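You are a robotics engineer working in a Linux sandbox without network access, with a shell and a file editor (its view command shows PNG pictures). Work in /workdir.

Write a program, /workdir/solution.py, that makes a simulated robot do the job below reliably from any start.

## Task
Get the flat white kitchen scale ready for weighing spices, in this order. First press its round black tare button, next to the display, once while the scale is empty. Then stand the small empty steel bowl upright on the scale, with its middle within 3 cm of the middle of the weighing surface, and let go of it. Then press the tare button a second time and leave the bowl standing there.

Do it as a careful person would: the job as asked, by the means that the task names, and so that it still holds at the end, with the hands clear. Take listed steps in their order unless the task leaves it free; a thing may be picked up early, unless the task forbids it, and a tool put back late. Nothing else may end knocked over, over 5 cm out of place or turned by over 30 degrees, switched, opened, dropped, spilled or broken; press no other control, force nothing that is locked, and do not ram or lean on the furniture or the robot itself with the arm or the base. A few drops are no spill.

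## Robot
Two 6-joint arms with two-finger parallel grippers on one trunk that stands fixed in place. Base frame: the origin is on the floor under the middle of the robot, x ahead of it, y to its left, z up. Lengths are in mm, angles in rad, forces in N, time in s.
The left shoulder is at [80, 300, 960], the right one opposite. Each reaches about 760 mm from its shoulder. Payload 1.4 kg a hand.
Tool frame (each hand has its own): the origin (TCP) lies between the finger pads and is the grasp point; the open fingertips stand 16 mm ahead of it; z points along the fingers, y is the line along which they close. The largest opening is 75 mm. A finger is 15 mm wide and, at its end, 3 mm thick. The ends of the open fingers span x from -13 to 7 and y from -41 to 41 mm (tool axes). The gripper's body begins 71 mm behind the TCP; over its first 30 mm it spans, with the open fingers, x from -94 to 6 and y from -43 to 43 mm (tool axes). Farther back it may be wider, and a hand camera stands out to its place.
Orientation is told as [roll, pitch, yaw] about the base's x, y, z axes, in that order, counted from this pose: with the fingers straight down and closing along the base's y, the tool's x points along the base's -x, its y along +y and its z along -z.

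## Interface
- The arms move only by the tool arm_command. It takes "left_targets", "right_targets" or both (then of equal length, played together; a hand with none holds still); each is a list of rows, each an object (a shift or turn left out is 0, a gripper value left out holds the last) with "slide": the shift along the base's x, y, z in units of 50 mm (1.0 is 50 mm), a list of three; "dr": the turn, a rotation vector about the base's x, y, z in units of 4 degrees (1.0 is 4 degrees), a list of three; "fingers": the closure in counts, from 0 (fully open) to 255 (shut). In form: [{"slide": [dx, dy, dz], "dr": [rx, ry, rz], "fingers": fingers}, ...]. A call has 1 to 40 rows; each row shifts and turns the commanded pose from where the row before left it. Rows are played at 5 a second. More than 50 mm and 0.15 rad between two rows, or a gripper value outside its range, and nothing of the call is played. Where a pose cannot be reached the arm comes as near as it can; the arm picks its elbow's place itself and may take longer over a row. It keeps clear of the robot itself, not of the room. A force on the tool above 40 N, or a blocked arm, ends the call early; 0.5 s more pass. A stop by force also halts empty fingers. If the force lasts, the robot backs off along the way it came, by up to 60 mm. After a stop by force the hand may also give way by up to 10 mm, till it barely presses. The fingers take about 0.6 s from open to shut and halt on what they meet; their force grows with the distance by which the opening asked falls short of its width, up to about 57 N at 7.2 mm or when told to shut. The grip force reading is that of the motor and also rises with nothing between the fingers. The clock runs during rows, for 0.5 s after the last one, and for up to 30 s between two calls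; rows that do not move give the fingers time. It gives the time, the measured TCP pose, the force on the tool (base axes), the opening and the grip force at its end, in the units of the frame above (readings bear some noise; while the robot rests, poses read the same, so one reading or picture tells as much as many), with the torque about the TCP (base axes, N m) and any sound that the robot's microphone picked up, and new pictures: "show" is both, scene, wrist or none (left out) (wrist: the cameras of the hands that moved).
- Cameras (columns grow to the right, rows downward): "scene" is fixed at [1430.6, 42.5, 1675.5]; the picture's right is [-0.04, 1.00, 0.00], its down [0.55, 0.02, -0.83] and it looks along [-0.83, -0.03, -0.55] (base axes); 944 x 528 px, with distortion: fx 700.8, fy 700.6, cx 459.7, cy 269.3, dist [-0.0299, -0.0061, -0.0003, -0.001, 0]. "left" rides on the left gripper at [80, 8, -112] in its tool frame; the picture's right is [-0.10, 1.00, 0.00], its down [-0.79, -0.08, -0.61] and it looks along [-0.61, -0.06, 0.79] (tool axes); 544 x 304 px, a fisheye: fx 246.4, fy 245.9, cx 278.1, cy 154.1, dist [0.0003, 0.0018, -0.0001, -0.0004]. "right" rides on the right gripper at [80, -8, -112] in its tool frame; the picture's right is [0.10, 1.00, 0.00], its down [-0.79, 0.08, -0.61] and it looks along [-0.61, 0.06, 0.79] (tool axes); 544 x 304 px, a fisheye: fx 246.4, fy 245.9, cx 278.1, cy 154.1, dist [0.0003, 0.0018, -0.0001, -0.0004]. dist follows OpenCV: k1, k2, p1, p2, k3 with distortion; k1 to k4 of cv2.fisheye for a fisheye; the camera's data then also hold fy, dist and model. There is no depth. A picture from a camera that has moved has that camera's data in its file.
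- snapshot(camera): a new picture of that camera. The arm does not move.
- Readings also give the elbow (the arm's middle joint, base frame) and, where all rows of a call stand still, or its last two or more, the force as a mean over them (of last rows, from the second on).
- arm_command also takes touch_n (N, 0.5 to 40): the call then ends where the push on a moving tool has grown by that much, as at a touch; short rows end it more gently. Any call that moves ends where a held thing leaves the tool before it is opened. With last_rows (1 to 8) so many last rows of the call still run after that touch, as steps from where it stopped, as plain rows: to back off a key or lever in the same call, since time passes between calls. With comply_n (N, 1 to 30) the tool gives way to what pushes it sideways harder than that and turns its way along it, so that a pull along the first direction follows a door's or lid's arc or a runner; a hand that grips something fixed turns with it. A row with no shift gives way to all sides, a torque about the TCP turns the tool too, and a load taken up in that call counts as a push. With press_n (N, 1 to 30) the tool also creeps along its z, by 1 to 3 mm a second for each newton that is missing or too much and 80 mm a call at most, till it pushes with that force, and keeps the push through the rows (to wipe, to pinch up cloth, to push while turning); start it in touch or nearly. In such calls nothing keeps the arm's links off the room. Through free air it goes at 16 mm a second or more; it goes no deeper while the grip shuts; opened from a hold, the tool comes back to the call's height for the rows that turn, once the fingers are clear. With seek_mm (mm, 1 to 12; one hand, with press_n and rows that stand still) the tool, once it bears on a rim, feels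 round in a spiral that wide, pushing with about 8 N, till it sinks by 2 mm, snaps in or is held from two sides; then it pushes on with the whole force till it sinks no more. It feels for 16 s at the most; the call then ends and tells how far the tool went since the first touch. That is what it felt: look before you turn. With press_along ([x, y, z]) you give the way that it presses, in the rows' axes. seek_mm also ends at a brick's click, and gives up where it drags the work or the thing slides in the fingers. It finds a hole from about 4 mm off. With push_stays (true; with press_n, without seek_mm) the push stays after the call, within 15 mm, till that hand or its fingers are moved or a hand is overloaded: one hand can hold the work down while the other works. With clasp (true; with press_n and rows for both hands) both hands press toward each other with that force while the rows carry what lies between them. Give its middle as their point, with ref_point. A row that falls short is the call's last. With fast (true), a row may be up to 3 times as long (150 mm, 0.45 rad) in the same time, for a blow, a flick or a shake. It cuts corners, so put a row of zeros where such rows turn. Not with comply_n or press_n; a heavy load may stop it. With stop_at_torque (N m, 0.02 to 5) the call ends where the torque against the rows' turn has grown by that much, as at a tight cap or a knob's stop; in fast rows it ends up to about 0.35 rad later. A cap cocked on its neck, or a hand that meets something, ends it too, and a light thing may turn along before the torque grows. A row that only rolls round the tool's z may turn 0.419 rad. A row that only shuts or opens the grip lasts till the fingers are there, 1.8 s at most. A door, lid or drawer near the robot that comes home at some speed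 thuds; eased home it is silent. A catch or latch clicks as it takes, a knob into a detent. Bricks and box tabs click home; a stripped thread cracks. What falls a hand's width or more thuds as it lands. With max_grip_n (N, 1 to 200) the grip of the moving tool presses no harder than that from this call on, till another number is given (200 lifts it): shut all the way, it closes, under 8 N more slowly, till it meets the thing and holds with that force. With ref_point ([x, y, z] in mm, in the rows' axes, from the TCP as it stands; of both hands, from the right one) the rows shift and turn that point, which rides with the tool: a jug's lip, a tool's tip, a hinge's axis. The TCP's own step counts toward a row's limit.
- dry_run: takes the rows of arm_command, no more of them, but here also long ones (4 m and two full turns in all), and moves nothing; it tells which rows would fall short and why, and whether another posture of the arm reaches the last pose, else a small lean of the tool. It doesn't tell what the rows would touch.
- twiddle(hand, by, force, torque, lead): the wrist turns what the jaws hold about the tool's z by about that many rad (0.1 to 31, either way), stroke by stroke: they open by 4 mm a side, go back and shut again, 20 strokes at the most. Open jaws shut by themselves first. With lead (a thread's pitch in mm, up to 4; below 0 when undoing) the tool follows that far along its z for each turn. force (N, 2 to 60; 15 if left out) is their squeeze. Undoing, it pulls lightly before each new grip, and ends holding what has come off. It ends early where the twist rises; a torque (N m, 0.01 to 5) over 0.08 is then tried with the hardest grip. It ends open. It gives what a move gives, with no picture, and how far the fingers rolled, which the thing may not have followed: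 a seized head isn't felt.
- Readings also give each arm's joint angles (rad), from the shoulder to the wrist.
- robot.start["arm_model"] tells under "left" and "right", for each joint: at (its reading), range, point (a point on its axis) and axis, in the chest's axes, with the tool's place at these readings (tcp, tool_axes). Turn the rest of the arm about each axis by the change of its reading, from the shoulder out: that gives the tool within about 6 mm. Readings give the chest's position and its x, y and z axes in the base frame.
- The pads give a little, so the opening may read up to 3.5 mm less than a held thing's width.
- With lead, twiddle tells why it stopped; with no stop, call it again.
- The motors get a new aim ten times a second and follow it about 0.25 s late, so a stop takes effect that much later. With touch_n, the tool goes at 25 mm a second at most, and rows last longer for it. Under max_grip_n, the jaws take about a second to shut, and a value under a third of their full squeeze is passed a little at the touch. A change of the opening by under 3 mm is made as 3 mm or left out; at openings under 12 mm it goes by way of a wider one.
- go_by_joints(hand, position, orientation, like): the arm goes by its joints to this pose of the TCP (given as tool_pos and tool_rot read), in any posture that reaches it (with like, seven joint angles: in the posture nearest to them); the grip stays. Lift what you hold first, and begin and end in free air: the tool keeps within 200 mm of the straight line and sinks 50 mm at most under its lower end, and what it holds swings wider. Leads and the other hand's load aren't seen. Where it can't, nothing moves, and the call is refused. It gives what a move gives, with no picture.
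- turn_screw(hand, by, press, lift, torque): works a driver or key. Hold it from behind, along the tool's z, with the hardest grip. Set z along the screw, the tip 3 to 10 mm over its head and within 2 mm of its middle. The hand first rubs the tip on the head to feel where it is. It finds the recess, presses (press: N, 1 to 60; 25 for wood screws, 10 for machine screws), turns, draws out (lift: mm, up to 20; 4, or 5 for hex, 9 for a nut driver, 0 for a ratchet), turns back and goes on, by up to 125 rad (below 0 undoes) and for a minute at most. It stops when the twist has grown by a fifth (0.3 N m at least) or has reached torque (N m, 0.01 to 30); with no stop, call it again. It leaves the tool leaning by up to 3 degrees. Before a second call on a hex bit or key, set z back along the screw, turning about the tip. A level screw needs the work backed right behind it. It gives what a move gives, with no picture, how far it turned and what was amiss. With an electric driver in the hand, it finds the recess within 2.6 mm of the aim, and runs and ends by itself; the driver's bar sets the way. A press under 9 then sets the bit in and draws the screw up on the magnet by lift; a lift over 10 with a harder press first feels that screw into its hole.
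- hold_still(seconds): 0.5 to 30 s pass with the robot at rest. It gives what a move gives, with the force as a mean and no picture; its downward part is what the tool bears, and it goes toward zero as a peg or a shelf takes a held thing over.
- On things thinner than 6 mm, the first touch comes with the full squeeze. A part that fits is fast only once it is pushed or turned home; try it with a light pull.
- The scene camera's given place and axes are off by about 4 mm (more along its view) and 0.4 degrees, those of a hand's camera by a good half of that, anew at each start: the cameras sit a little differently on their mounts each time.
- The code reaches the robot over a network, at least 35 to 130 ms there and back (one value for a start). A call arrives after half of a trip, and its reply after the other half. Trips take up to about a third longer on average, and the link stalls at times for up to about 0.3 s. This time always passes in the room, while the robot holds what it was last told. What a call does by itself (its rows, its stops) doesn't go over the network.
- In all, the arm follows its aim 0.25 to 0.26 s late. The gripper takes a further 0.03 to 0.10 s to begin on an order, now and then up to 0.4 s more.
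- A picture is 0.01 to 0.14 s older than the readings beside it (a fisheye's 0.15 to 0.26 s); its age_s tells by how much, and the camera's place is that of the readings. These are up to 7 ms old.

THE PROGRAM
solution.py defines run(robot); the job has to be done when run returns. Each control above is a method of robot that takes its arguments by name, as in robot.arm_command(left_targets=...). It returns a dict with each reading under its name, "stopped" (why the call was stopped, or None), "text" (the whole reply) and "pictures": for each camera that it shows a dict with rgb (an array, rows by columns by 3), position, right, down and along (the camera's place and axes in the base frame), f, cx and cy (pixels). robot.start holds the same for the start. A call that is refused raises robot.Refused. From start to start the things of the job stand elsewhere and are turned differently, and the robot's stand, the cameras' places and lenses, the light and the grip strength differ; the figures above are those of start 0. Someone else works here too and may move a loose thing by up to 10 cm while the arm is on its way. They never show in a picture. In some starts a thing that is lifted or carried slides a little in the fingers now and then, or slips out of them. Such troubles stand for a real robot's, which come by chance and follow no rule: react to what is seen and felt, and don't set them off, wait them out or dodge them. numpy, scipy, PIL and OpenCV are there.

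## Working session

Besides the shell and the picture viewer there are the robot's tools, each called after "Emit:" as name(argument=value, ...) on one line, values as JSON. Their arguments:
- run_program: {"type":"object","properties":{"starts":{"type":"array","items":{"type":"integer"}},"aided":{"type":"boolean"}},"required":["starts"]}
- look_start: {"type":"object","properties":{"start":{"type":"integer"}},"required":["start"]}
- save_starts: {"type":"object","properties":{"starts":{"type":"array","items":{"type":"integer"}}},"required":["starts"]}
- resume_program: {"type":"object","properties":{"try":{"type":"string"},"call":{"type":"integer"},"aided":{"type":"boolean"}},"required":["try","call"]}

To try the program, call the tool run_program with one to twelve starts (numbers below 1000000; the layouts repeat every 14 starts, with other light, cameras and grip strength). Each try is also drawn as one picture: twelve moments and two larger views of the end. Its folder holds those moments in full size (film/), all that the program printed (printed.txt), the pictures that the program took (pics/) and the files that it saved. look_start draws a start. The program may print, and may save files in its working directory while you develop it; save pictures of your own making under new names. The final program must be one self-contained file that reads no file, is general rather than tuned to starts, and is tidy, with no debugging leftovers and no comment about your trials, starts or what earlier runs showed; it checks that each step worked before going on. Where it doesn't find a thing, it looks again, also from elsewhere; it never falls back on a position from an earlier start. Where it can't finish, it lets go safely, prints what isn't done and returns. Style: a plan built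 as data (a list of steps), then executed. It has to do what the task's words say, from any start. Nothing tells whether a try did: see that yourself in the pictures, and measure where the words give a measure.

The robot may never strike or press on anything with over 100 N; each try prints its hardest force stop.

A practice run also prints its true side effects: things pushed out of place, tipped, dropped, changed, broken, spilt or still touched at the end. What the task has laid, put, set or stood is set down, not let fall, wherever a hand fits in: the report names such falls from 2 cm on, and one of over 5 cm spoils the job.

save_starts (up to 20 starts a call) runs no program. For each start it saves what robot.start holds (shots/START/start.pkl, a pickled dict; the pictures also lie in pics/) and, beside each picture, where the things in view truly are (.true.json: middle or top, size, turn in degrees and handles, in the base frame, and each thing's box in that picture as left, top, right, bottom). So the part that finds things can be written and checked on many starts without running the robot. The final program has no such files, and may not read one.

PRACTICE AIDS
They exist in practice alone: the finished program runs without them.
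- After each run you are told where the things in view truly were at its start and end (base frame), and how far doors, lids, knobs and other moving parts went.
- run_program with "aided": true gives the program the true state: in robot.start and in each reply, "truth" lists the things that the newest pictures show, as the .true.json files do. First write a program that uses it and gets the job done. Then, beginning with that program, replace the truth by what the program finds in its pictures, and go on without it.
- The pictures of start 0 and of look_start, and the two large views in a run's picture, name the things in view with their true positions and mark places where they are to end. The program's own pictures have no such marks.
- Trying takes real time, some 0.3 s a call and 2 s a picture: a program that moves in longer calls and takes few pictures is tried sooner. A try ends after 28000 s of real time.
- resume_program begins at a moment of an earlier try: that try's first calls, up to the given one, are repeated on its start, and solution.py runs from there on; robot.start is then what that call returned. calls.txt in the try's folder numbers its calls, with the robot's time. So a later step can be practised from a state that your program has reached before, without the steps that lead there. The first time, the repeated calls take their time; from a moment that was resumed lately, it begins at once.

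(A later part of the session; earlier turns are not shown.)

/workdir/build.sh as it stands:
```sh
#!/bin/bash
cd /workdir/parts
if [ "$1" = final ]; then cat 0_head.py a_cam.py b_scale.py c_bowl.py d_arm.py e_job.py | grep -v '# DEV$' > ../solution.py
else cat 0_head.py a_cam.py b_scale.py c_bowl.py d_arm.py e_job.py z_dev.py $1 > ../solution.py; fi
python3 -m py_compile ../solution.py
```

```bash
cd /workdir && ./build.sh final && cat solution.py | sed -n 1,420p
```

```text
"""Tare the kitchen scale, stand the steel bowl on it, and tare it again.

Lengths are in mm and angles in rad. The scene camera gives rough places. As the hands do not lie
quite where they are read, each last approach is steered by what the hand's own camera sees.
"""
from functools import partial
from itertools import chain

import cv2
import numpy as np
from scipy.interpolate import PchipInterpolator
from scipy.ndimage import map_coordinates, maximum_filter
from scipy.spatial.transform import Rotation

UP = np.array([0.0, 0.0, 1.0])
TABLE_Z = 900.0

# The scale, in a frame at the middle of its top.
SCALE_HEIGHT = 18.0
SCALE_HALF, SCALE_CORNER = (85.0, 110.0), 21.0
DISPLAY_AT, DISPLAY_HALF = np.array([0.0, -86.0, 0.0]), (30.0, 12.0)
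BUTTON_AT, BUTTON_RADIUS = np.array([55.0, -86.0, 3.0]), 9.0
PAN_AT = np.array([0.0, 18.0, 0.0])

# The bowl; its wall is given as radius and height.
BOWL_HEIGHT, BOWL_MOUTH = 37.0, 36.0
BOWL_WALL = np.array([[20, 4], [26.5, 8], [31, 14], [34.3, 24], [37, 35]], float)
BOWL_FLARE = np.radians(14)
LEANING_TILT, LEANING_OUT, LEANING_UP = np.radians(32), 31.0, 24.5  # its rim from the scale's edge, if it leans there

# The robot.
SIDES = {"left": 1, "right": -1}
UPPER_ARM, FOREARM = 264.0, 252.0
FINGERS_DOWN = np.diag([-1.0, 1.0, -1.0])
CAMERA_AT = np.array([80.0, 0.0, -112.0])
FULL_GAP = 75.0
JOINT_SLACK = 18.0  # what friction takes from a move that turns back

# The job.
WORKTOP_MIDDLE = np.array([550.0, 0.0, TABLE_Z + BOWL_HEIGHT])
SEARCH_PLACES = [WORKTOP_MIDDLE + [x, y, 0] for y in (120, 330, -120, -330) for x in (-100, 70)]
RIM_ON_PAN = PAN_AT + BOWL_HEIGHT * UP
TRAVEL_Z = 1020.0
PRESS_HOVER, PRESS_DEPTH = 20.0, 21.0  # the push begins this far over the button and is aimed this far under it
GREATEST_TILT = 53  # degrees; beyond it the hand's camera comes too near the worktop
CARRY_CLEARANCE = 16.0
CENTRED = 18.0
PRESS_AIMS = [(-1, 0), (-1, 0), (-6, 0), (4, 0), (-1, 6), (-1, -6)]  # ahead and left of the button's middle


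class Unfinished(Exception):
    """A step could not be done."""


# ---------------------------------------------------------------- cameras

def unit(v):
    return v / (np.linalg.norm(v, axis=-1, keepdims=True) + 1e-9)


def flat(v):
    """The level length of a vector."""
    return float(np.hypot(v[0], v[1]))


def turn(axis, angle):
    return Rotation.from_euler(axis, angle).as_matrix()


def ring(radius, count):
    """Points of a level circle about the origin."""
    a = np.linspace(0, 2 * np.pi, count, endpoint=False)
    return radius * np.stack([np.cos(a), np.sin(a), 0 * a], -1)


def nudges(sizes):
    """No shift, and a shift of these sizes either way along each axis."""
    return np.vstack([np.zeros(3), np.diag(sizes), -np.diag(sizes)])


def sample(image, uv):
    """Values of a one-channel image at pixel positions; NaN outside."""
    return map_coordinates(image, [uv[..., 1], uv[..., 0]], order=1, cval=np.nan)


class View:
    """A picture with its camera model."""

    def __init__(self, picture):
        self.position = np.array(picture["position"], float)
        u, _, vt = np.linalg.svd(np.array([picture[k] for k in ("right", "down", "along")], float))
        self.axes = u @ vt
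        self.focal = np.array([picture["f"], picture.get("fy", picture["f"])])
        self.centre = np.array([picture["cx"], picture["cy"]])
        self.dist = np.append(np.array(picture.get("dist", []), float), np.zeros(5))
        self.on_hand = picture.get("model") == "fisheye"
        rgb = np.asarray(picture["rgb"], np.float32)
        self.light = np.log(cv2.GaussianBlur(rgb.mean(2), (0, 0), 0.6) + 20)
        self.blue = np.log(cv2.GaussianBlur(rgb[..., 2], (0, 0), 0.8) + 20)  # the last to be washed out
        self.busy = np.log(cv2.GaussianBlur(np.hypot(*np.gradient(self.light)), (0, 0), 0.8) + 0.01)
        r, g, b = np.log(cv2.GaussianBlur(rgb, (0, 0), 0.9) + 20).transpose(2, 0, 1)
        self.green = g - (r + b) / 2
        self.warm = r - b

    def project(self, points):
        q = (np.asarray(points, float) - self.position) @ self.axes.T
        k = self.dist
        if self.on_hand:
            r = np.hypot(q[..., 0], q[..., 1]) + 1e-9
            t = np.arctan2(r, q[..., 2])
            xy = q[..., :2] * (t * np.polyval([k[3], k[2], k[1], k[0], 1], t * t) / r)[..., None]
        else:
            depth = np.maximum(q[..., 2], 1.0)
            x, y = np.clip(q[..., 0] / depth, -1.5, 1.5), np.clip(q[..., 1] / depth, -1.5, 1.5)
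            r2 = x * x + y * y
            gain = np.polyval([k[4], k[1], k[0], 1], r2)
            xy = np.stack([x * gain + 2 * k[2] * x * y + k[3] * (r2 + 2 * x * x),
                           y * gain + 2 * k[3] * x * y + k[2] * (r2 + 2 * y * y)], -1)
        return xy * self.focal + self.centre

    def values(self, channel, points):
        return sample(channel, self.project(points))


def level_grid(middle, reach, height, step):
    """A square grid of points on a level plane."""
    d = np.arange(-reach, reach + step, step)
    x, y = np.meshgrid(middle[0] + d, middle[1] + d, indexing="ij")
    return np.stack([x, y, np.full_like(x, height)], -1)


def peaks(score, spacing, count):
    """Flat indices of the highest local maxima."""
    score = np.nan_to_num(score, nan=-np.inf)
    found = np.flatnonzero((score == maximum_filter(score, spacing)) & np.isfinite(score))
    return found[np.argsort(-score.ravel()[found])[:count]]


def fit_edges(view, channel, edges, guess, spread, reaches):
    """Fit a pose (x, y, z, roll, pitch, yaw) so that a model's edges lie on the picture's.

    edges holds pairs of points along the edges, points just beside them, and for each whether that
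    side is lighter (1) or may be either (0). Returns the pose and, for each point, 1 where
    an edge was met, 0 where none was, and NaN where it is out of the picture.
    """
    pose = guess.copy()
    for reach in reaches:
        points, beside, sign = placed(pose, edges[0]), placed(pose, edges[1]), edges[2]
        uv = view.project(points[:, 0])
        along = unit(view.project(points[:, 1]) - uv)
        normal = np.stack([along[:, 1], -along[:, 0]], -1)
        normal *= np.sign(((view.project(beside) - uv) * normal).sum(1))[:, None]
        steps = np.arange(-reach - 0.5, reach + 0.6, 0.25)
        profile = sample(channel, uv[:, None] + steps[None, :, None] * normal[:, None])
        slope = np.nan_to_num(profile[:, 4:] - profile[:, :-4])
        slope = np.where(sign[:, None] == 0, np.abs(slope), slope * sign[:, None])
        steps = steps[2:-2]
        crest = slope >= maximum_filter(slope, (1, 3))
        crest[:, [0, -1]] = False
        merit = np.sqrt(np.maximum(slope, 0)) * crest * np.exp(-0.7 * (steps / reach) ** 2)
        best = merit.argmax(1)
        strength = (slope * crest)[np.arange(len(best)), best]
        weight = np.clip((strength - 0.01) / 0.04, 0, 1)
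        edge = uv + steps[best][:, None] * normal
        soft = max(0.5, reach / 4)

        def misses(p):
            return ((view.project(placed(p, edges[0][:, 0])) - edge) * normal).sum(1)

        for _ in range(3):
            miss = misses(pose)
            slopes = np.stack([misses(pose + 1e-3 * d) - miss for d in np.diag(spread)], 1) / 1e-3
            trust = weight / (1 + (miss / soft) ** 2) / (3 * soft) ** 2
            pull = slopes.T @ (trust * miss) + (pose - guess) / spread
            pose = pose - spread * np.linalg.solve(slopes.T @ (trust[:, None] * slopes) + np.eye(6), pull)
    near = max(1.0, 1.1 * view.focal[0] / np.linalg.norm(pose[:3] - view.position))
    met = (np.abs(misses(pose)) < near) & (weight > 0.3)
    return pose, np.where(np.isnan(profile).any(1), np.nan, met)


def frame(pose):
    """The axes of a pose (x, y, z, roll, pitch, yaw)."""
    return Rotation.from_euler("XYZ", pose[..., 3:]).as_matrix()


def upright(places):
    """The poses at these places that are not turned."""
    return np.concatenate([places, 0 * places], -1)


def placed(pose, points):
    """Points of a model, brought to a pose."""
    return points @ frame(pose).T + pose[:3]


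def share(met):
    """The part of the outline in the picture that met an edge."""
    return np.nansum(met) / max(np.isfinite(met).sum(), 0.4 * len(met), 1)


# ---------------------------------------------------------------- finding the scale

def rounded_box(half_x, half_y, radius, spacing):
    """Points along a rounded rectangle, and their outward normals."""
    points, normals = [], []
    for quarter in range(4):
        a, b = (half_x, half_y) if quarter % 2 == 0 else (half_y, half_x)
        straight = [([a, y, 0], [1, 0, 0]) for y in np.arange(radius - b + 2, b - radius - 1, spacing)]
        corner = [([a - radius, b - radius, 0] + radius * n, n) for n in ring(1, 20)[1:5] if radius]
        for point, normal in straight + corner:
            points.append(turn("z", quarter * np.pi / 2) @ point)
            normals.append(turn("z", quarter * np.pi / 2) @ normal)
    return np.array(points), np.array(normals)


def scale_edges():
    """The edges of the top (part 0), the display (1) and the button (2), in the scale's own frame."""
    top, top_out = rounded_box(*SCALE_HALF, SCALE_CORNER, 6)
    display, display_out = rounded_box(*DISPLAY_HALF, 0, 4)
    points = np.vstack([top, display + DISPLAY_AT, ring(BUTTON_RADIUS, 24) + BUTTON_AT - [0, 0, 1]])
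    out = np.vstack([top_out, display_out, ring(1, 24)])
    parts = np.repeat([0, 1, 2], [len(top), len(display), 24])
    return (np.stack([points, points + 0.5 * np.cross(UP, out)], 1), points + 0.5 * out, np.sign(parts)), parts


SCALE_EDGES, SCALE_PARTS = scale_edges()


def over_scale(scale, point, margin=0.0):
    return np.all(np.abs((point - scale[:3]) @ frame(scale))[:2] - margin < SCALE_HALF)


def scale_guesses(view, middle, reach):
    """Likely poses of the scale: a dark round spot on white with a green display beside it."""
    grid = level_grid(middle, reach, TABLE_Z + SCALE_HEIGHT, 2.0)
    light = view.values(view.light, grid)
    usable = np.isfinite(light) & within_reach(grid)
    light = np.nan_to_num(light).astype(np.float32)
    spot = cv2.GaussianBlur(light, (0, 0), 7) - cv2.GaussianBlur(light, (0, 0), 3)
    spots = grid.reshape(-1, 3)[peaks(np.where(usable, spot, np.nan), 9, 150)]
    if not len(spots):
        return []

    button = BUTTON_AT * [1, 1, 0]
    parts = {"button": ring(6, 10),
             "collar": ring(14, 12),
             "display": np.array([[x, y, 0] for x in (-25, -21, 21, 25) for y in (-6, 0, 6)]) + DISPLAY_AT - button,
             "white": np.array([[x, y, 0] for x in (-50, -25, 0, 25, 50) for y in (-66, -56)]
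                               + [[x, -86, 0] for x in (-62, -50, 38)]) - button}
    shapes = [(yaw, size) for yaw in np.radians(np.arange(-180, 180, 4))
              for size in ((0.84, 0.92, 1, 1.09, 1.19) if view.on_hand else (1,))]
    frames = np.array([size * turn("z", yaw).T for yaw, size in shapes])
    uv = {name: view.project(spots[:, None, None] + points @ frames) for name, points in parts.items()}
    white = sample(view.light, uv["white"])
    green = sample(view.green, uv["display"]) - sample(view.green, uv["white"]).mean(-1, keepdims=True)
    dark = np.median(sample(view.light, uv["collar"]), -1) - sample(view.light, uv["button"]).mean(-1)
    score = (np.minimum(dark / 0.5, 1) * np.clip(green / 0.08, -1, 1).mean(-1) * (dark > 0)
             - 2 * white.std(-1) - np.abs(sample(view.light, uv["display"]).mean(-1) - white.mean(-1) + 0.15))
    score = np.nan_to_num(score, nan=-9)
    guesses = []
    for i in np.argsort(-score.max(1))[:3]:
        yaw, size = shapes[score[i].argmax()]
        at = view.position + (spots[i] - view.position) / size
        if score[i].max() > 0:
            guesses.append(np.r_[at - turn("z", yaw) @ button, 0, 0, yaw])
    return guesses


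def find_scale(view, middle, reach, expected=None):
    """The pose of the scale's top, with its button within reach of middle or about as expected, or None."""
    spread = np.array([15, 15, 12, 0.07, 0.07, 0.08] if view.on_hand else [15, 15, 4, 0.007, 0.007, 0.1])
    reaches = (14, 10, 7, 4, 3, 2) if view.on_hand else (6, 4, 3, 2)
    trials = [(guess, reaches) for guess in scale_guesses(view, middle, reach)]
    if expected is not None:
        trials += [(expected + np.r_[shift, 0, 0, 0], (24, 18) + reaches) for shift in nudges([18, 18, 12])]
    best, best_merit = None, 1.3 if expected is None else 0.95
    for guess, reaches in trials:
        pose, met = fit_edges(view, view.blue, SCALE_EDGES, guess, spread, reaches)
        top, display, button = (share(met[SCALE_PARTS == part]) for part in range(3))
        merit = top + 0.4 * display + 0.6 * button
        if merit > best_merit:
            best, best_merit = pose, merit
        if merit > 1.6:
            break
    return best


def read_display(view, scale):
    """Whether the display shows "zero" or a "load", by the width of its digits and unit; None if unclear."""
    x, y = np.meshgrid(np.arange(-28, 28.1, 0.5), np.arange(-8, 8.1, 1.0), indexing="ij")
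    light = np.nan_to_num(view.values(view.light, placed(scale, np.stack([x, y, 0 * x], -1) + DISPLAY_AT)))
    inked = x[(light < np.percentile(light, 70) - 0.35).sum(1) >= 2, 0]
    width = np.ptp(inked) if len(inked) else 0
    return "zero" if 24 < width < 33 else "load" if 37 < width < 54 else None


# ---------------------------------------------------------------- finding the bowl

BOWL_PATCH = np.vstack([ring(r, n) for r, n in ((6, 4), (14, 10), (22, 16), (30, 26), (43, 28), (53, 24))])[:, :2]


def bowl_edges(view, guess):
    """The edges of the rim and of the wall's silhouette, as seen with the rim's middle near guess."""
    eye = (view.position - guess[:3]) @ frame(guess)
    toward = np.arctan2(eye[1], eye[0])
    out = ring(1, 48) @ turn("z", toward).T
    points, normals, tangents = [BOWL_MOUTH * out], [out], [np.cross(UP, out)]
    z = np.linspace(BOWL_WALL[0, 1], BOWL_WALL[-1, 1], 20)
    wall = PchipInterpolator(BOWL_WALL[:, 1], BOWL_WALL[:, 0])
    r, flare, z = wall(z), wall(z, 1), z - BOWL_HEIGHT
    cosine = (r + flare * (eye[2] - z)) / np.hypot(eye[0], eye[1])
    shown = np.abs(cosine) < 1
    for side in (1, -1):
        a = toward + side * np.arccos(cosine[shown])
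        points.append(np.stack([r[shown] * np.cos(a), r[shown] * np.sin(a), z[shown]], -1))
        normals.append(unit(np.stack([np.cos(a), np.sin(a), -flare[shown]], -1)))
        tangents.append(unit(np.cross(normals[-1], eye - points[-1])))
    points, normals, tangents = np.vstack(points), np.vstack(normals), np.vstack(tangents)
    sign = (np.arange(len(points)) < len(out)).astype(float)
    return np.stack([points, points + 0.5 * tangents], 1), points + 0.5 * normals, sign


def bowl_likeness(view, poses):
    """How much the picture looks like the empty steel bowl with its rim at each of these poses.

    Seen through its mouth, the wall is dark, most of all at the sides, and the floor is light;
    the inside is full of reflections, and the worktop around it is plain.
    """
    eye, up = view.position - poses[:, :3], frame(poses)[..., 2]
    height = (eye * up).sum(1, keepdims=True)
    toward = unit(eye - height * up)
    near, side = BOWL_PATCH.T
    uv = view.project(poses[:, None, :3] + BOWL_PATCH @ np.stack([toward, np.cross(up, toward)], 1))
    inside = np.hypot(near, side) < BOWL_MOUTH
    outer_wall = ~inside & (near > 0) & (np.abs(side) < 33)
    floor = 27 * (eye * toward).sum(1, keepdims=True) / np.maximum(height, 1)
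    wall = np.clip((np.hypot(near - floor, 1.15 * side) - 22) / 10, 0, 1)
    darkness = (0.5 + 0.5 * (side / 30) ** 2) * np.clip(1.1 + near / 70, 0, 1)
    shade = np.where(inside, -0.12 - wall * darkness, -0.3 * outer_wall)
    light, busy = sample(view.light, uv), sample(view.busy, uv)
    seen = np.isfinite(light)

    def mean(values, where):
        return np.where(where, values, 0).sum(1) / (where.sum(1) + 1e-9)

    light, shade = light - mean(light, seen)[:, None], shade - mean(shade, seen)[:, None]
    match = mean(light * shade, seen) / np.sqrt((mean(light ** 2, seen) + 0.01) * mean(shade ** 2, seen) + 1e-9)
    texture = mean(busy, seen & inside) - mean(busy, seen & ~inside & ~outer_wall)
    return (match + 0.45 * np.minimum(texture, 1.6)) * (match > 0.1) * (seen.mean(1) > 0.6)


def steel_tint(view, pose):
    """From 0 to 1, how near the colour within the rim is to that of steel on this worktop."""
    inside = placed(pose, np.vstack([ring(r, r) for r in (6, 14, 22, 30)]))
    around = placed(pose, ring(52, 36))
    tint = [np.median(np.nan_to_num(view.values(c, inside) - np.median(np.nan_to_num(view.values(c, around)))))
            for c in (view.green, view.warm)]
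    return float(np.prod(np.clip([(0.1 - abs(tint[0] - 0.01)) / 0.04, (0.25 - abs(tint[1] - 0.06)) / 0.1], 0, 1)))


def fit_bowl(view, guess, tilt_spread):
    """The bowl's pose near a guess, and the parts of its rim and of its silhouette that were met."""
    spread = np.array([15, 15, 10 if view.on_hand else 1, tilt_spread, tilt_spread, 1e-4])
    edges = bowl_edges(view, guess)
    pose, met = fit_edges(view, view.light, edges, guess, spread, (12, 9, 6, 4, 3) if view.on_hand else (5, 4, 3, 2, 2))
    return pose, share(met[edges[2] > 0]), share(met[edges[2] == 0])


def leaning(bowl):
    return frame(bowl)[2, 2] < np.cos(LEANING_TILT / 2)


def leaning_poses(scale):
    """A table of the rim's poses with the bowl's foot on the scale's edge, as after a slip there."""
    edge, out = rounded_box(*SCALE_HALF, SCALE_CORNER, 6)
    edge, out = placed(scale, edge), out @ frame(scale).T
    angles = Rotation.from_rotvec(LEANING_TILT * np.cross(UP, out)).as_euler("XYZ")
    return np.array([np.hstack([edge + (LEANING_OUT + more) * out + LEANING_UP * UP, angles])
                     for more in range(-15, 16, 5)])


def bowl_guesses(view, table, count):
    """The likeliest of a table of poses, also a little higher and lower for a hand's camera."""
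    guesses = []
    for dz in np.arange(-21, 22, 7) if view.on_hand else (0,):
        poses = table + [0, 0, dz, 0, 0, 0]
        score = np.array([bowl_likeness(view, row) for row in poses]) * within_reach(poses[..., :3])
        guesses += [(score.ravel()[i], poses.reshape(-1, 6)[i]) for i in peaks(score, 7, count)]
    return [pose for _, pose in sorted(guesses, key=lambda guess: -guess[0])[:count]]


def find_bowl(view, middle, reach, scale=None):
    """The pose of the bowl's rim, or None: upright within reach of middle, or leaning on the scale if given."""
    guesses = bowl_guesses(view, upright(level_grid(middle, reach, middle[2], 5.0)), 10)
    if scale is not None:
        guesses += bowl_guesses(view, leaning_poses(scale), 6)
    best, best_merit = None, 1.85
    for guess in guesses:
        pose, rim, wall = fit_bowl(view, guess, 0.1 if leaning(guess) else 0.04 if view.on_hand else 0.007)
        merit = (bowl_likeness(view, pose[None])[0] + rim + 0.5 * wall) * steel_tint(view, pose)
        if merit > best_merit:
            best, best_merit = pose, merit
    return best


def follow_bowl(view, guess, tilt_spread=0.04):
    """The bowl's pose in a close picture, if it is still near the guess, or None."""
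    fits = [fit_bowl(view, guess + np.r_[shift, 0, 0, 0], tilt_spread) for shift in nudges([7, 7, 7])]
    pose, rim, wall = max(fits, key=lambda fit: fit[1] + fit[2])
    return pose if rim + wall > 0.9 else None


# ---------------------------------------------------------------- the arms

def shoulder(hand):
    return np.array([60.0, 300.0 * SIDES[hand], 960.0])


def within_reach(points):
    """Whether these places lie before the robot, near enough for one of its hands."""
```

```bash
cd /workdir && cat solution.py | sed -n 412,960p
```

```text
# ---------------------------------------------------------------- the arms

def shoulder(hand):
    return np.array([60.0, 300.0 * SIDES[hand], 960.0])


def within_reach(points):
    """Whether these places lie before the robot, near enough for one of its hands."""
    nearest = np.min([np.linalg.norm(points - shoulder(hand), axis=-1) for hand in SIDES], axis=0)
    return (nearest < 800) & (points[..., 0] > 250)


def bearing(hand, point):
    return np.arctan2(*(point - shoulder(hand))[1::-1])


def tool_axes(heading, tilt, lean=0.0, roll=0.0):
    """The tool tilted outward from straight down along a heading, leant sideways and rolled."""
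    return turn("z", heading) @ turn("x", lean) @ turn("y", -tilt) @ FINGERS_DOWN @ turn("z", roll)


def comfortable(hand, position, axes):
    """Whether a pose leaves the elbow bent and the wrist short of its end."""
    knuckle = position - axes @ [44.5, 0, 166] - shoulder(hand)
    out = unit(knuckle * [1, 1, 0])
    link = unit(np.array([axes[:, 2] @ out, axes[2, 2]]))
    wrist = np.array([knuckle @ out - 20, knuckle[2]]) - 74 * link
    span = np.linalg.norm(wrist)
    if span > UPPER_ARM + FOREARM - 19:
        return False
    forearm = np.arctan2(wrist[1], wrist[0]) - np.arccos(
        np.clip((span ** 2 + FOREARM ** 2 - UPPER_ARM ** 2) / (2 * span * FOREARM), -1, 1))
    return forearm - np.arctan2(link[1], link[0]) < 1.7


class Arm:
    """One arm, moved from the pose that it reads."""

    def __init__(self, link, hand):
        self.link, self.hand = link, hand
        self.gripping = False

    @property
    def position(self):
        return np.array(self.link.state[self.hand + "_tool_pos"], float)

    @property
    def axes(self):
        return Rotation.from_euler("xyz", self.link.state[self.hand + "_tool_rot"]).as_matrix() @ FINGERS_DOWN

    @property
    def gap(self):
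        return self.link.state[self.hand + "_finger_gap"]

    @property
    def holding(self):
        return self.gripping and self.gap > 1.5

    @property
    def ahead(self):
        """The level direction in which the fingers point."""
        return unit(self.axes[:, 2] * [1, 1, 0])

    @property
    def down(self):
        """The way to push straight down: a little inward, as the soft arm yields outward."""
        return -UP - 0.3 * self.ahead

    def play(self, parts, by, spin=np.zeros(3), gap=None):
        """Make a shift and a turn, in rows that each do these parts of them. True unless stopped."""
        rows = [{"slide": (part * by / 50).tolist(), "dr": (part * spin / np.radians(4)).tolist()} for part in parts]
        if gap is not None:
            rows[0]["fingers"] = round(255 * (1 - gap / FULL_GAP))
        return not any(self.link.call("arm_command", **{self.hand + "_targets": rows[first:first + 40]})["stopped"]
                       for first in range(0, len(rows), 40))

    def shift(self, by, axes=None, pace=30.0, gap=None, rest=0):
        """Shift the tool and turn it to axes, easing in and out as the arm swings readily; pace is the longest row."""
        spin = np.zeros(3) if axes is None else Rotation.from_matrix(axes @ self.axes.T).as_rotvec()
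        gentle = np.clip(2.2 * np.sqrt(flat(by) + 0.25 * abs(by[2])), 1, 9)
        count = int(np.ceil(max(np.pi / 2 * np.linalg.norm(by) / pace, 12 * np.linalg.norm(spin), gentle)))
        parts = np.diff(-np.cos(np.linspace(0, np.pi, count + 1))) / 2
        return self.play(np.r_[parts, np.zeros(rest)], np.asarray(by, float), spin, gap)

    def stroke(self, by):
        """Shift the tool at an even speed, so that it pushes through without a rebound."""
        count = int(np.ceil(np.linalg.norm(by) / 7))
        return self.play(np.full(count, 1 / count), by)

    def move(self, position, axes=None, **how):
        return self.shift(position - self.position, axes, **how)

    def rise(self):
        """Up to where the hand clears all that is on the worktop, drawing in where the arm needs it."""
        height = TRAVEL_Z - self.position[2]
        if height > 25:
            strained = not comfortable(self.hand, self.position + height * UP, self.axes)
            inward = unit((shoulder(self.hand) - self.position) * [1, 1, 0])
            self.shift(height * (UP + 0.45 * strained * inward), pace=25)

    def travel(self, position, axes, gap=None):
        """Go to a pose over the worktop, and come to rest there."""
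        for _ in range(2):
            self.rise()
            if self.move(position, axes, pace=45, gap=gap, rest=2):
                return
        raise Unfinished(f"the {self.hand} hand was stopped on its way")

    def park(self):
        """Swing the arm out to its side, where it hides nothing from the scene camera."""
        heading = 1.1 * SIDES[self.hand]
        position = shoulder(self.hand) + turn("z", heading) @ [280, 0, 80]
        if np.linalg.norm(position - self.position) > 40:
            self.travel(position, tool_axes(heading, 0.3))

    def descend(self, axes, aim):
        """Step down along the way that aim() sees anew each time, and give the way still left.

        If the goal is lost from sight, or the hand meets something short of it, go back up and give None.
        """
        top, asked = self.position[2], np.zeros(3)
        for steps_left in range(8, -1, -1):
            way = aim()
            if way is None:
                break
            lag = self.position[2] - top - asked[2]
            blocked = lag > JOINT_SLACK + 4
            final = blocked or not steps_left
            if max(flat(way), -way[2]) < (7 if final else 3.8):
                if blocked:
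                    self.shift((lag - JOINT_SLACK / 2) * UP)
                return way
            if final:
                break
            step = np.r_[way[:2], min(way[2], 0) * (0.55 if way[2] < -20 else 1)]
            asked += step
            if not self.shift(step, axes, pace=12, rest=2):
                break
        self.shift(-asked, pace=15)
        return None

    def grip(self):
        self.shift(np.zeros(3), gap=0, rest=2)
        self.gripping = True

    def set_down(self):
        """Lower what is held until the hand sinks no more."""
        heights = [self.position[2]]
        while self.holding and len(heights) < 25:
            self.shift(4 * self.down)
            heights.append(self.position[2])
            if len(heights) > 5 and heights[-4] - heights[-1] < 2.5:
                break

    def release(self):
        """Ease the push, open, and draw the fingers up and back."""
        self.shift(-6 * self.down)
        self.shift(np.zeros(3), gap=36, rest=1)
        self.gripping = False
        self.shift(30 * UP, pace=10)
        self.shift(35 * UP - 25 * self.ahead, pace=14)

    def look(self):
        return self.link.look(self.hand)

    def fingers_aside(self):
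        """How far along the tool's y the camera sees the shut fingers from their place; 0 if unclear."""
        view = self.look()
        y, z = np.meshgrid(np.arange(-20, 20.1, 0.25), [10, 6, 2, -2])
        light = view.values(view.light, self.position + np.stack([0 * y, y, z], -1) @ self.axes.T)
        slope = np.gradient(np.nan_to_num(light), axis=1)
        middles = (y[0, slope.argmin(1)] + y[0, slope.argmax(1)]) / 2
        return np.median(middles) if np.ptp(middles) < 1.5 and np.abs(middles).max() < 8 else 0.0


class Link:
    """The calls to the robot, with its last readings and the clicks that it has heard."""

    def __init__(self, robot):
        self.robot, self.state, self.clicks = robot, dict(robot.start), 0

    def call(self, name, **arguments):
        reply = getattr(self.robot, name)(**arguments)
        self.state.update(reply)
        self.clicks += sum(line.count("click") for line in reply["text"].splitlines() if line.startswith("heard"))
        return reply

    def look(self, camera):
        return View(self.call("snapshot", camera=camera)["pictures"][camera])


# ---------------------------------------------------------------- poses of the hands

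def least_tilt(hand, pose_for, lowest, highest):
    """The smallest tilt within these degrees at which pose_for(tilt) is comfortable, else the largest."""
    tilts = np.radians(np.arange(lowest, highest + 1))
    return next((tilt for tilt in tilts if comfortable(hand, *pose_for(tilt))), tilts[-1])


def viewing_pose(hand, point):
    """A pose from which the hand's camera looks steeply down on a point, clear of the fingers."""
    heading = bearing(hand, point)

    def pose_for(tilt):
        axes = tool_axes(heading, tilt)
        eye = point + turn("z", heading) @ np.array([-np.tan(tilt + 0.35), 0, 1]) * (215 - 150 * tilt)
        return eye - axes @ CAMERA_AT, axes

    return pose_for(least_tilt(hand, pose_for, 15, 52))


def pressing_axes(hand, scale):
    """The tool's axes for the button, with its body away from the pan, and its lowest point in tool axes."""
    button = placed(scale, BUTTON_AT)
    side = np.sign(np.cross(button - shoulder(hand), placed(scale, PAN_AT) - button)[2]) or 1
    tip = np.array([0, -3 * side, 16])

    def pose_for(tilt):
        axes = tool_axes(bearing(hand, button), tilt, roll=side * np.pi / 2)
        return button + 45 * UP - axes @ tip, axes

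    return pose_for(least_tilt(hand, pose_for, 25, 50))[1], tip


def grip_side(hand, bowl, scale):
    """Whether to take the bowl on its left (1) or right (-1): the hand's own side, unless the other has more room."""
    def room(side):
        finger = placed(bowl, turn("z", bearing(hand, bowl[:3])) @ [10, 55 * side, 0])
        return finger[2] - SCALE_HEIGHT * over_scale(scale, finger, margin=22)

    own = SIDES[hand]
    return own if room(own) > room(-own) - 10 else -own


def grip_pose(hand, bowl, side, tilt):
    """The tool's pose that pinches the bowl's wall on that side, leant along its flare."""
    heading = bearing(hand, bowl[:3]) + side * 0.2
    return placed(bowl, turn("z", heading) @ [-5, 33.5 * side, -7]), tool_axes(heading, tilt, lean=-side * BOWL_FLARE)


def grip_tilt(hand, rims):
    """One tilt at which the hand can hold the bowl at each of these places, and a little farther out."""
    rim = max(rims, key=lambda place: flat(place - shoulder(hand)))
    rim = rim + turn("z", bearing(hand, rim)) @ [15, 0, 10]
    return least_tilt(hand, lambda tilt: grip_pose(hand, upright(rim), SIDES[hand], tilt), 35, GREATEST_TILT)


def nearest_hand(*places):
    """The hand with the shortest reach to these places."""
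    return min(SIDES, key=lambda hand: max(flat(place - shoulder(hand)) for place in places))


def carrying_hand(bowl, goal):
    """The hand that a leaning bowl faces; else the one on its side of the pan if it reaches both, else the nearest."""
    rim = bowl[:3]
    if leaning(bowl):
        return max(SIDES, key=lambda hand: frame(bowl)[:, 2] @ unit(shoulder(hand) - rim))
    hand = "left" if rim[1] > goal[1] else "right"
    return hand if grip_tilt(hand, [rim, goal]) < np.radians(GREATEST_TILT) else nearest_hand(rim, goal)


# ---------------------------------------------------------------- the job

class Job:
    """The steps of the job, with where the scale's top and the bowl's rim were last seen."""

    def __init__(self, robot):
        self.link = Link(robot)
        self.arms = {hand: Arm(self.link, hand) for hand in SIDES}
        self.scale = self.bowl = None

    @property
    def button(self):
        return placed(self.scale, BUTTON_AT)

    @property
    def goal(self):
        """Where the middle of the bowl's rim belongs."""
        return placed(self.scale, RIM_ON_PAN)

    def remember_scale(self, pose):
        self.scale = np.array([pose[0], pose[1], TABLE_Z + SCALE_HEIGHT, 0, 0, pose[5]])

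    def remember_bowl(self, rim):
        self.bowl = np.array([rim[0], rim[1], TABLE_Z + BOWL_HEIGHT + SCALE_HEIGHT * over_scale(self.scale, rim)])

    # Looking.

    def clear_hands(self):
        for arm in self.arms.values():
            arm.park()

    def use(self, hand):
        """That arm, with the other one out of its way."""
        for other in SIDES.keys() - {hand}:
            self.arms[other].park()
        return self.arms[hand]

    def overview(self):
        self.clear_hands()
        return self.link.look("scene")

    def close_up(self, hand, place):
        arm = self.use(hand)
        arm.travel(*viewing_pose(hand, place), gap=0)
        return arm.look()

    def sightings(self, find):
        """The poses that find() makes out in the overview, and then from close by all over the worktop."""
        for place in 2 * [None, *SEARCH_PLACES]:
            if place is None:
                pose = find(self.overview(), WORKTOP_MIDDLE, 550)
            else:
                pose = find(self.close_up(nearest_hand(place), place), place, 200)
            if pose is not None:
                yield pose

    def locate_scale(self):
        scale = next(self.sightings(find_scale), None)
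        if scale is None:
            raise Unfinished("the scale was not found")
        self.remember_scale(scale)

    def locate_bowl(self):
        """The arm that is to carry the bowl, and the rim's pose as that arm's camera sees it."""
        find = partial(find_bowl, scale=self.scale)
        for bowl in chain([] if self.bowl is None else [upright(self.bowl)], self.sightings(find)):
            self.remember_bowl(bowl[:3])
            for _ in range(3):
                place, hand = self.bowl, carrying_hand(bowl, self.goal)
                bowl = find(self.close_up(hand, place), place, 170)
                if bowl is None:
                    break
                self.remember_bowl(bowl[:3])
                if flat(self.bowl - place) < 45:
                    return self.arms[hand], bowl if leaning(bowl) else upright(bowl[:3])
        raise Unfinished("the bowl was not found with its mouth up")

    def bowl_offset(self):
        """How far the bowl stands from the middle of the pan; infinite if it is not seen upright on the scale."""
        for look in (self.overview, lambda: self.close_up(nearest_hand(self.goal), self.goal)):
            view = look()
            scale = find_scale(view, self.button, 150, self.scale if view.on_hand else None)
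            if scale is None:
                continue
            self.remember_scale(scale)
            bowl = find_bowl(view, placed(scale, RIM_ON_PAN), 60)
            if bowl is not None:
                self.remember_bowl(bowl[:3])
                return flat((bowl[:3] - placed(scale, RIM_ON_PAN)) @ frame(scale))
        return np.inf

    # Pressing tare.

    def load_has_changed(self, loaded, shown):
        """Whether the display or the scene camera tells that the bowl is not where it should be for this press."""
        if shown == ("zero" if loaded else "load"):
            return True
        bowl = find_bowl(self.link.look("scene"), self.bowl, 130) if loaded else None
        return bowl is not None and flat(bowl[:3] - self.bowl) > 15

    def push_button(self, aside, loaded, wary):
        """Steer the shut fingers over the button, push once and draw back. Whether the scale took the press."""
        arm = self.use(nearest_hand(self.button))
        axes, tip = pressing_axes(arm.hand, self.scale)
        heading = turn("z", bearing(arm.hand, self.button))
        arm.travel(self.button + heading @ [-20, 0, 85] - axes @ tip, axes, gap=0)
        tip = tip + [0, arm.fingers_aside(), 0]
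        clicks, scale, shown = self.link.clicks, self.scale, None

        def aim():
            nonlocal scale, shown
            view = arm.look()
            seen = find_scale(view, placed(scale, BUTTON_AT), 130, scale)
            if seen is None or self.link.clicks > clicks:
                return None
            scale, shown = seen, read_display(view, seen)
            return placed(scale, BUTTON_AT) + heading @ [*aside, PRESS_HOVER] - arm.position - arm.axes @ tip

        way, depth = arm.descend(axes, aim), 0
        if way is not None and not (wary and self.load_has_changed(loaded, shown)):
            depth = PRESS_DEPTH
            arm.stroke(way - PRESS_HOVER * UP + depth * arm.down)
            if self.link.clicks == clicks:
                depth += 12
                arm.stroke(12 * arm.down)
            arm.stroke(-(depth + 10) * arm.down)
        arm.shift(60 * UP, pace=20, rest=2)
        view = arm.look()
        seen = find_scale(view, placed(scale, BUTTON_AT), 130, scale)
        shown_now = None if seen is None else read_display(view, seen)
        if loaded and shown == "load" and shown_now is not None and (depth or self.link.clicks > clicks):
            return shown_now == "zero"
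        return self.link.clicks > clicks

    def press_tare(self, loaded):
        """Press tare once, with the bowl on the scale or not. After a miss, look things over and aim anew."""
        for attempt, aside in enumerate(PRESS_AIMS):
            if self.push_button(aside, loaded, wary=attempt < 2):
                return
            self.locate_scale()
            if loaded:
                self.keep_bowl_centred()
            elif self.bowl_offset() < np.inf:
                raise Unfinished("the scale is not empty")
        raise Unfinished("the tare button did not answer")

    # Moving the bowl.

    def pick_up(self, arm, bowl, side):
        """Steer the fingers over the bowl's wall and pinch it. The rim's middle in tool axes, or None if missed."""
        position, axes = grip_pose(arm.hand, bowl, side, grip_tilt(arm.hand, [self.bowl, self.goal]))
        rim = bowl[:3]

        def aim():
            nonlocal rim
            seen = follow_bowl(arm.look(), np.r_[rim, bowl[3:]])
            if seen is None:
                return None
            rim = seen[:3]
            return position + rim - bowl[:3] - arm.position

        arm.move(position + 65 * UP - 25 * arm.ahead, axes, pace=20, gap=42, rest=2)
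        if arm.descend(axes, aim) is not None:
            arm.grip()
            if arm.holding:
                return (rim - arm.position) @ arm.axes
            arm.release()
        return None

    def carry(self, arm, held):
        """Lift the bowl just clear of the scale and bring it over the pan in short legs. False if it slips out.

        Friction leaves the hand sagging under its aim, less after reaching out than after drawing in.
        """
        start, axes = arm.position + arm.axes @ held, arm.axes
        height = start[2] + self.goal[2] - self.bowl[2] + CARRY_CLEARANCE
        arm.shift((height - start[2] + JOINT_SLACK) * UP, pace=10, rest=2)
        sag = np.clip(height + JOINT_SLACK - (arm.position + arm.axes @ held)[2], 0, JOINT_SLACK)
        for _ in range(10):
            rim = arm.position + arm.axes @ held
            self.remember_bowl(rim)
            if not arm.holding:
                return False
            view = arm.look()
            bowl = follow_bowl(view, upright(rim), 0.15)
            if bowl is not None:
                rim, held = bowl[:3], (bowl[:3] - arm.position) @ arm.axes
            if flat(self.goal - rim) < 40:
                self.sight_pan(view)
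                if flat(self.goal - rim) < 9:
                    break
            end = rim + (self.goal - rim) / np.ceil(flat(self.goal - rim) / 120)
            outward = flat(end - shoulder(arm.hand)) - flat(rim - shoulder(arm.hand))
            sag_before, sag = sag, np.interp(outward, [-10, 40], [JOINT_SLACK, JOINT_SLACK / 2])
            end[2] = height + sag - sag_before
            turned = turn("z", bearing(arm.hand, end) - bearing(arm.hand, start)) @ axes
            arm.move(end - turned @ held, turned, pace=18, rest=2)
        return arm.holding

    def sight_pan(self, view):
        """Take the scale's place from the carrying hand's picture, else from the scene camera."""
        scale = find_scale(view, self.button, 130, self.scale)
        if scale is None:
            scale = find_scale(self.link.look("scene"), self.button, 150)
        if scale is not None:
            self.remember_scale(scale)

    def stand_bowl(self):
        """Stand the bowl on the pan, taking it up anew if it is missed, slips out or ends off the middle."""
        for other_side in 3 * [False, False, True]:
            arm, bowl = self.locate_bowl()
            side = grip_side(arm.hand, bowl, self.scale)
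            held = self.pick_up(arm, bowl, -side if other_side else side)
            if held is None:
                continue
            arrived = self.carry(arm, held)
            arm.set_down()
            arm.release()
            if arrived and self.bowl_offset() < CENTRED:
                return
        raise Unfinished("the bowl did not come to stand in the middle of the pan")

    def keep_bowl_centred(self):
        if self.bowl_offset() > CENTRED + 4:
            self.stand_bowl()

    def let_go(self):
        """Set down whatever is still held, and take the hands away."""
        for arm in self.arms.values():
            if arm.gripping:
                arm.set_down()
                arm.release()
        self.clear_hands()


PLAN = [
    ("find the scale", Job.locate_scale, {}),
    ("press tare with the scale empty", Job.press_tare, {"loaded": False}),
    ("stand the bowl in the middle of the pan", Job.stand_bowl, {}),
    ("press tare with the bowl on the scale", Job.press_tare, {"loaded": True}),
    ("see that the bowl still stands there", Job.keep_bowl_centred, {}),
    ("take the hands away", Job.clear_hands, {}),
]


def run(robot):
    job = Job(robot)
    for number, (_, step, arguments) in enumerate(PLAN):
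        try:
            step(job, **arguments)
        except (Unfinished, robot.Refused) as trouble:
            print(f"Stopped: {trouble}. Not done: {'; '.join(name for name, _, _ in PLAN[number:])}.")
            try:
                job.let_go()
            except (Unfinished, robot.Refused) as trouble:
                print(f"The hands may not be clear: {trouble}.")
            return
    print("Done: the bowl stands on the tared scale.")
```

```bash
cd /workdir && (python3 -m pyflakes solution.py 2>&1 | head; awk 'length>120{print FILENAME": "FNR": "length}' solution.py; grep -nE 'truth|note\(|CANDS|open\(|pickle|DEV|start [0-9]' solution.py; python3 - <<'E'
import ast,re
src=open('solution.py').read()
t=ast.parse(src)
names=set()
for n in ast.walk(t):
    if isinstance(n,(ast.FunctionDef,ast.ClassDef)): names.add(n.name)
for n in t.body:
    if isinstance(n,ast.Assign):
        for x in ast.walk(n.targets[0]):
            if isinstance(x,ast.Name): names.add(x.id)
for k in sorted(names):
    c=len(re.findall(r'\b'+k+r'\b',src))
    if c<2: print('unused',k)
print(len(src.splitlines()),'lines')
E
)
```

```text
python3.13: No module named pyflakes
unused run
931 lines
```

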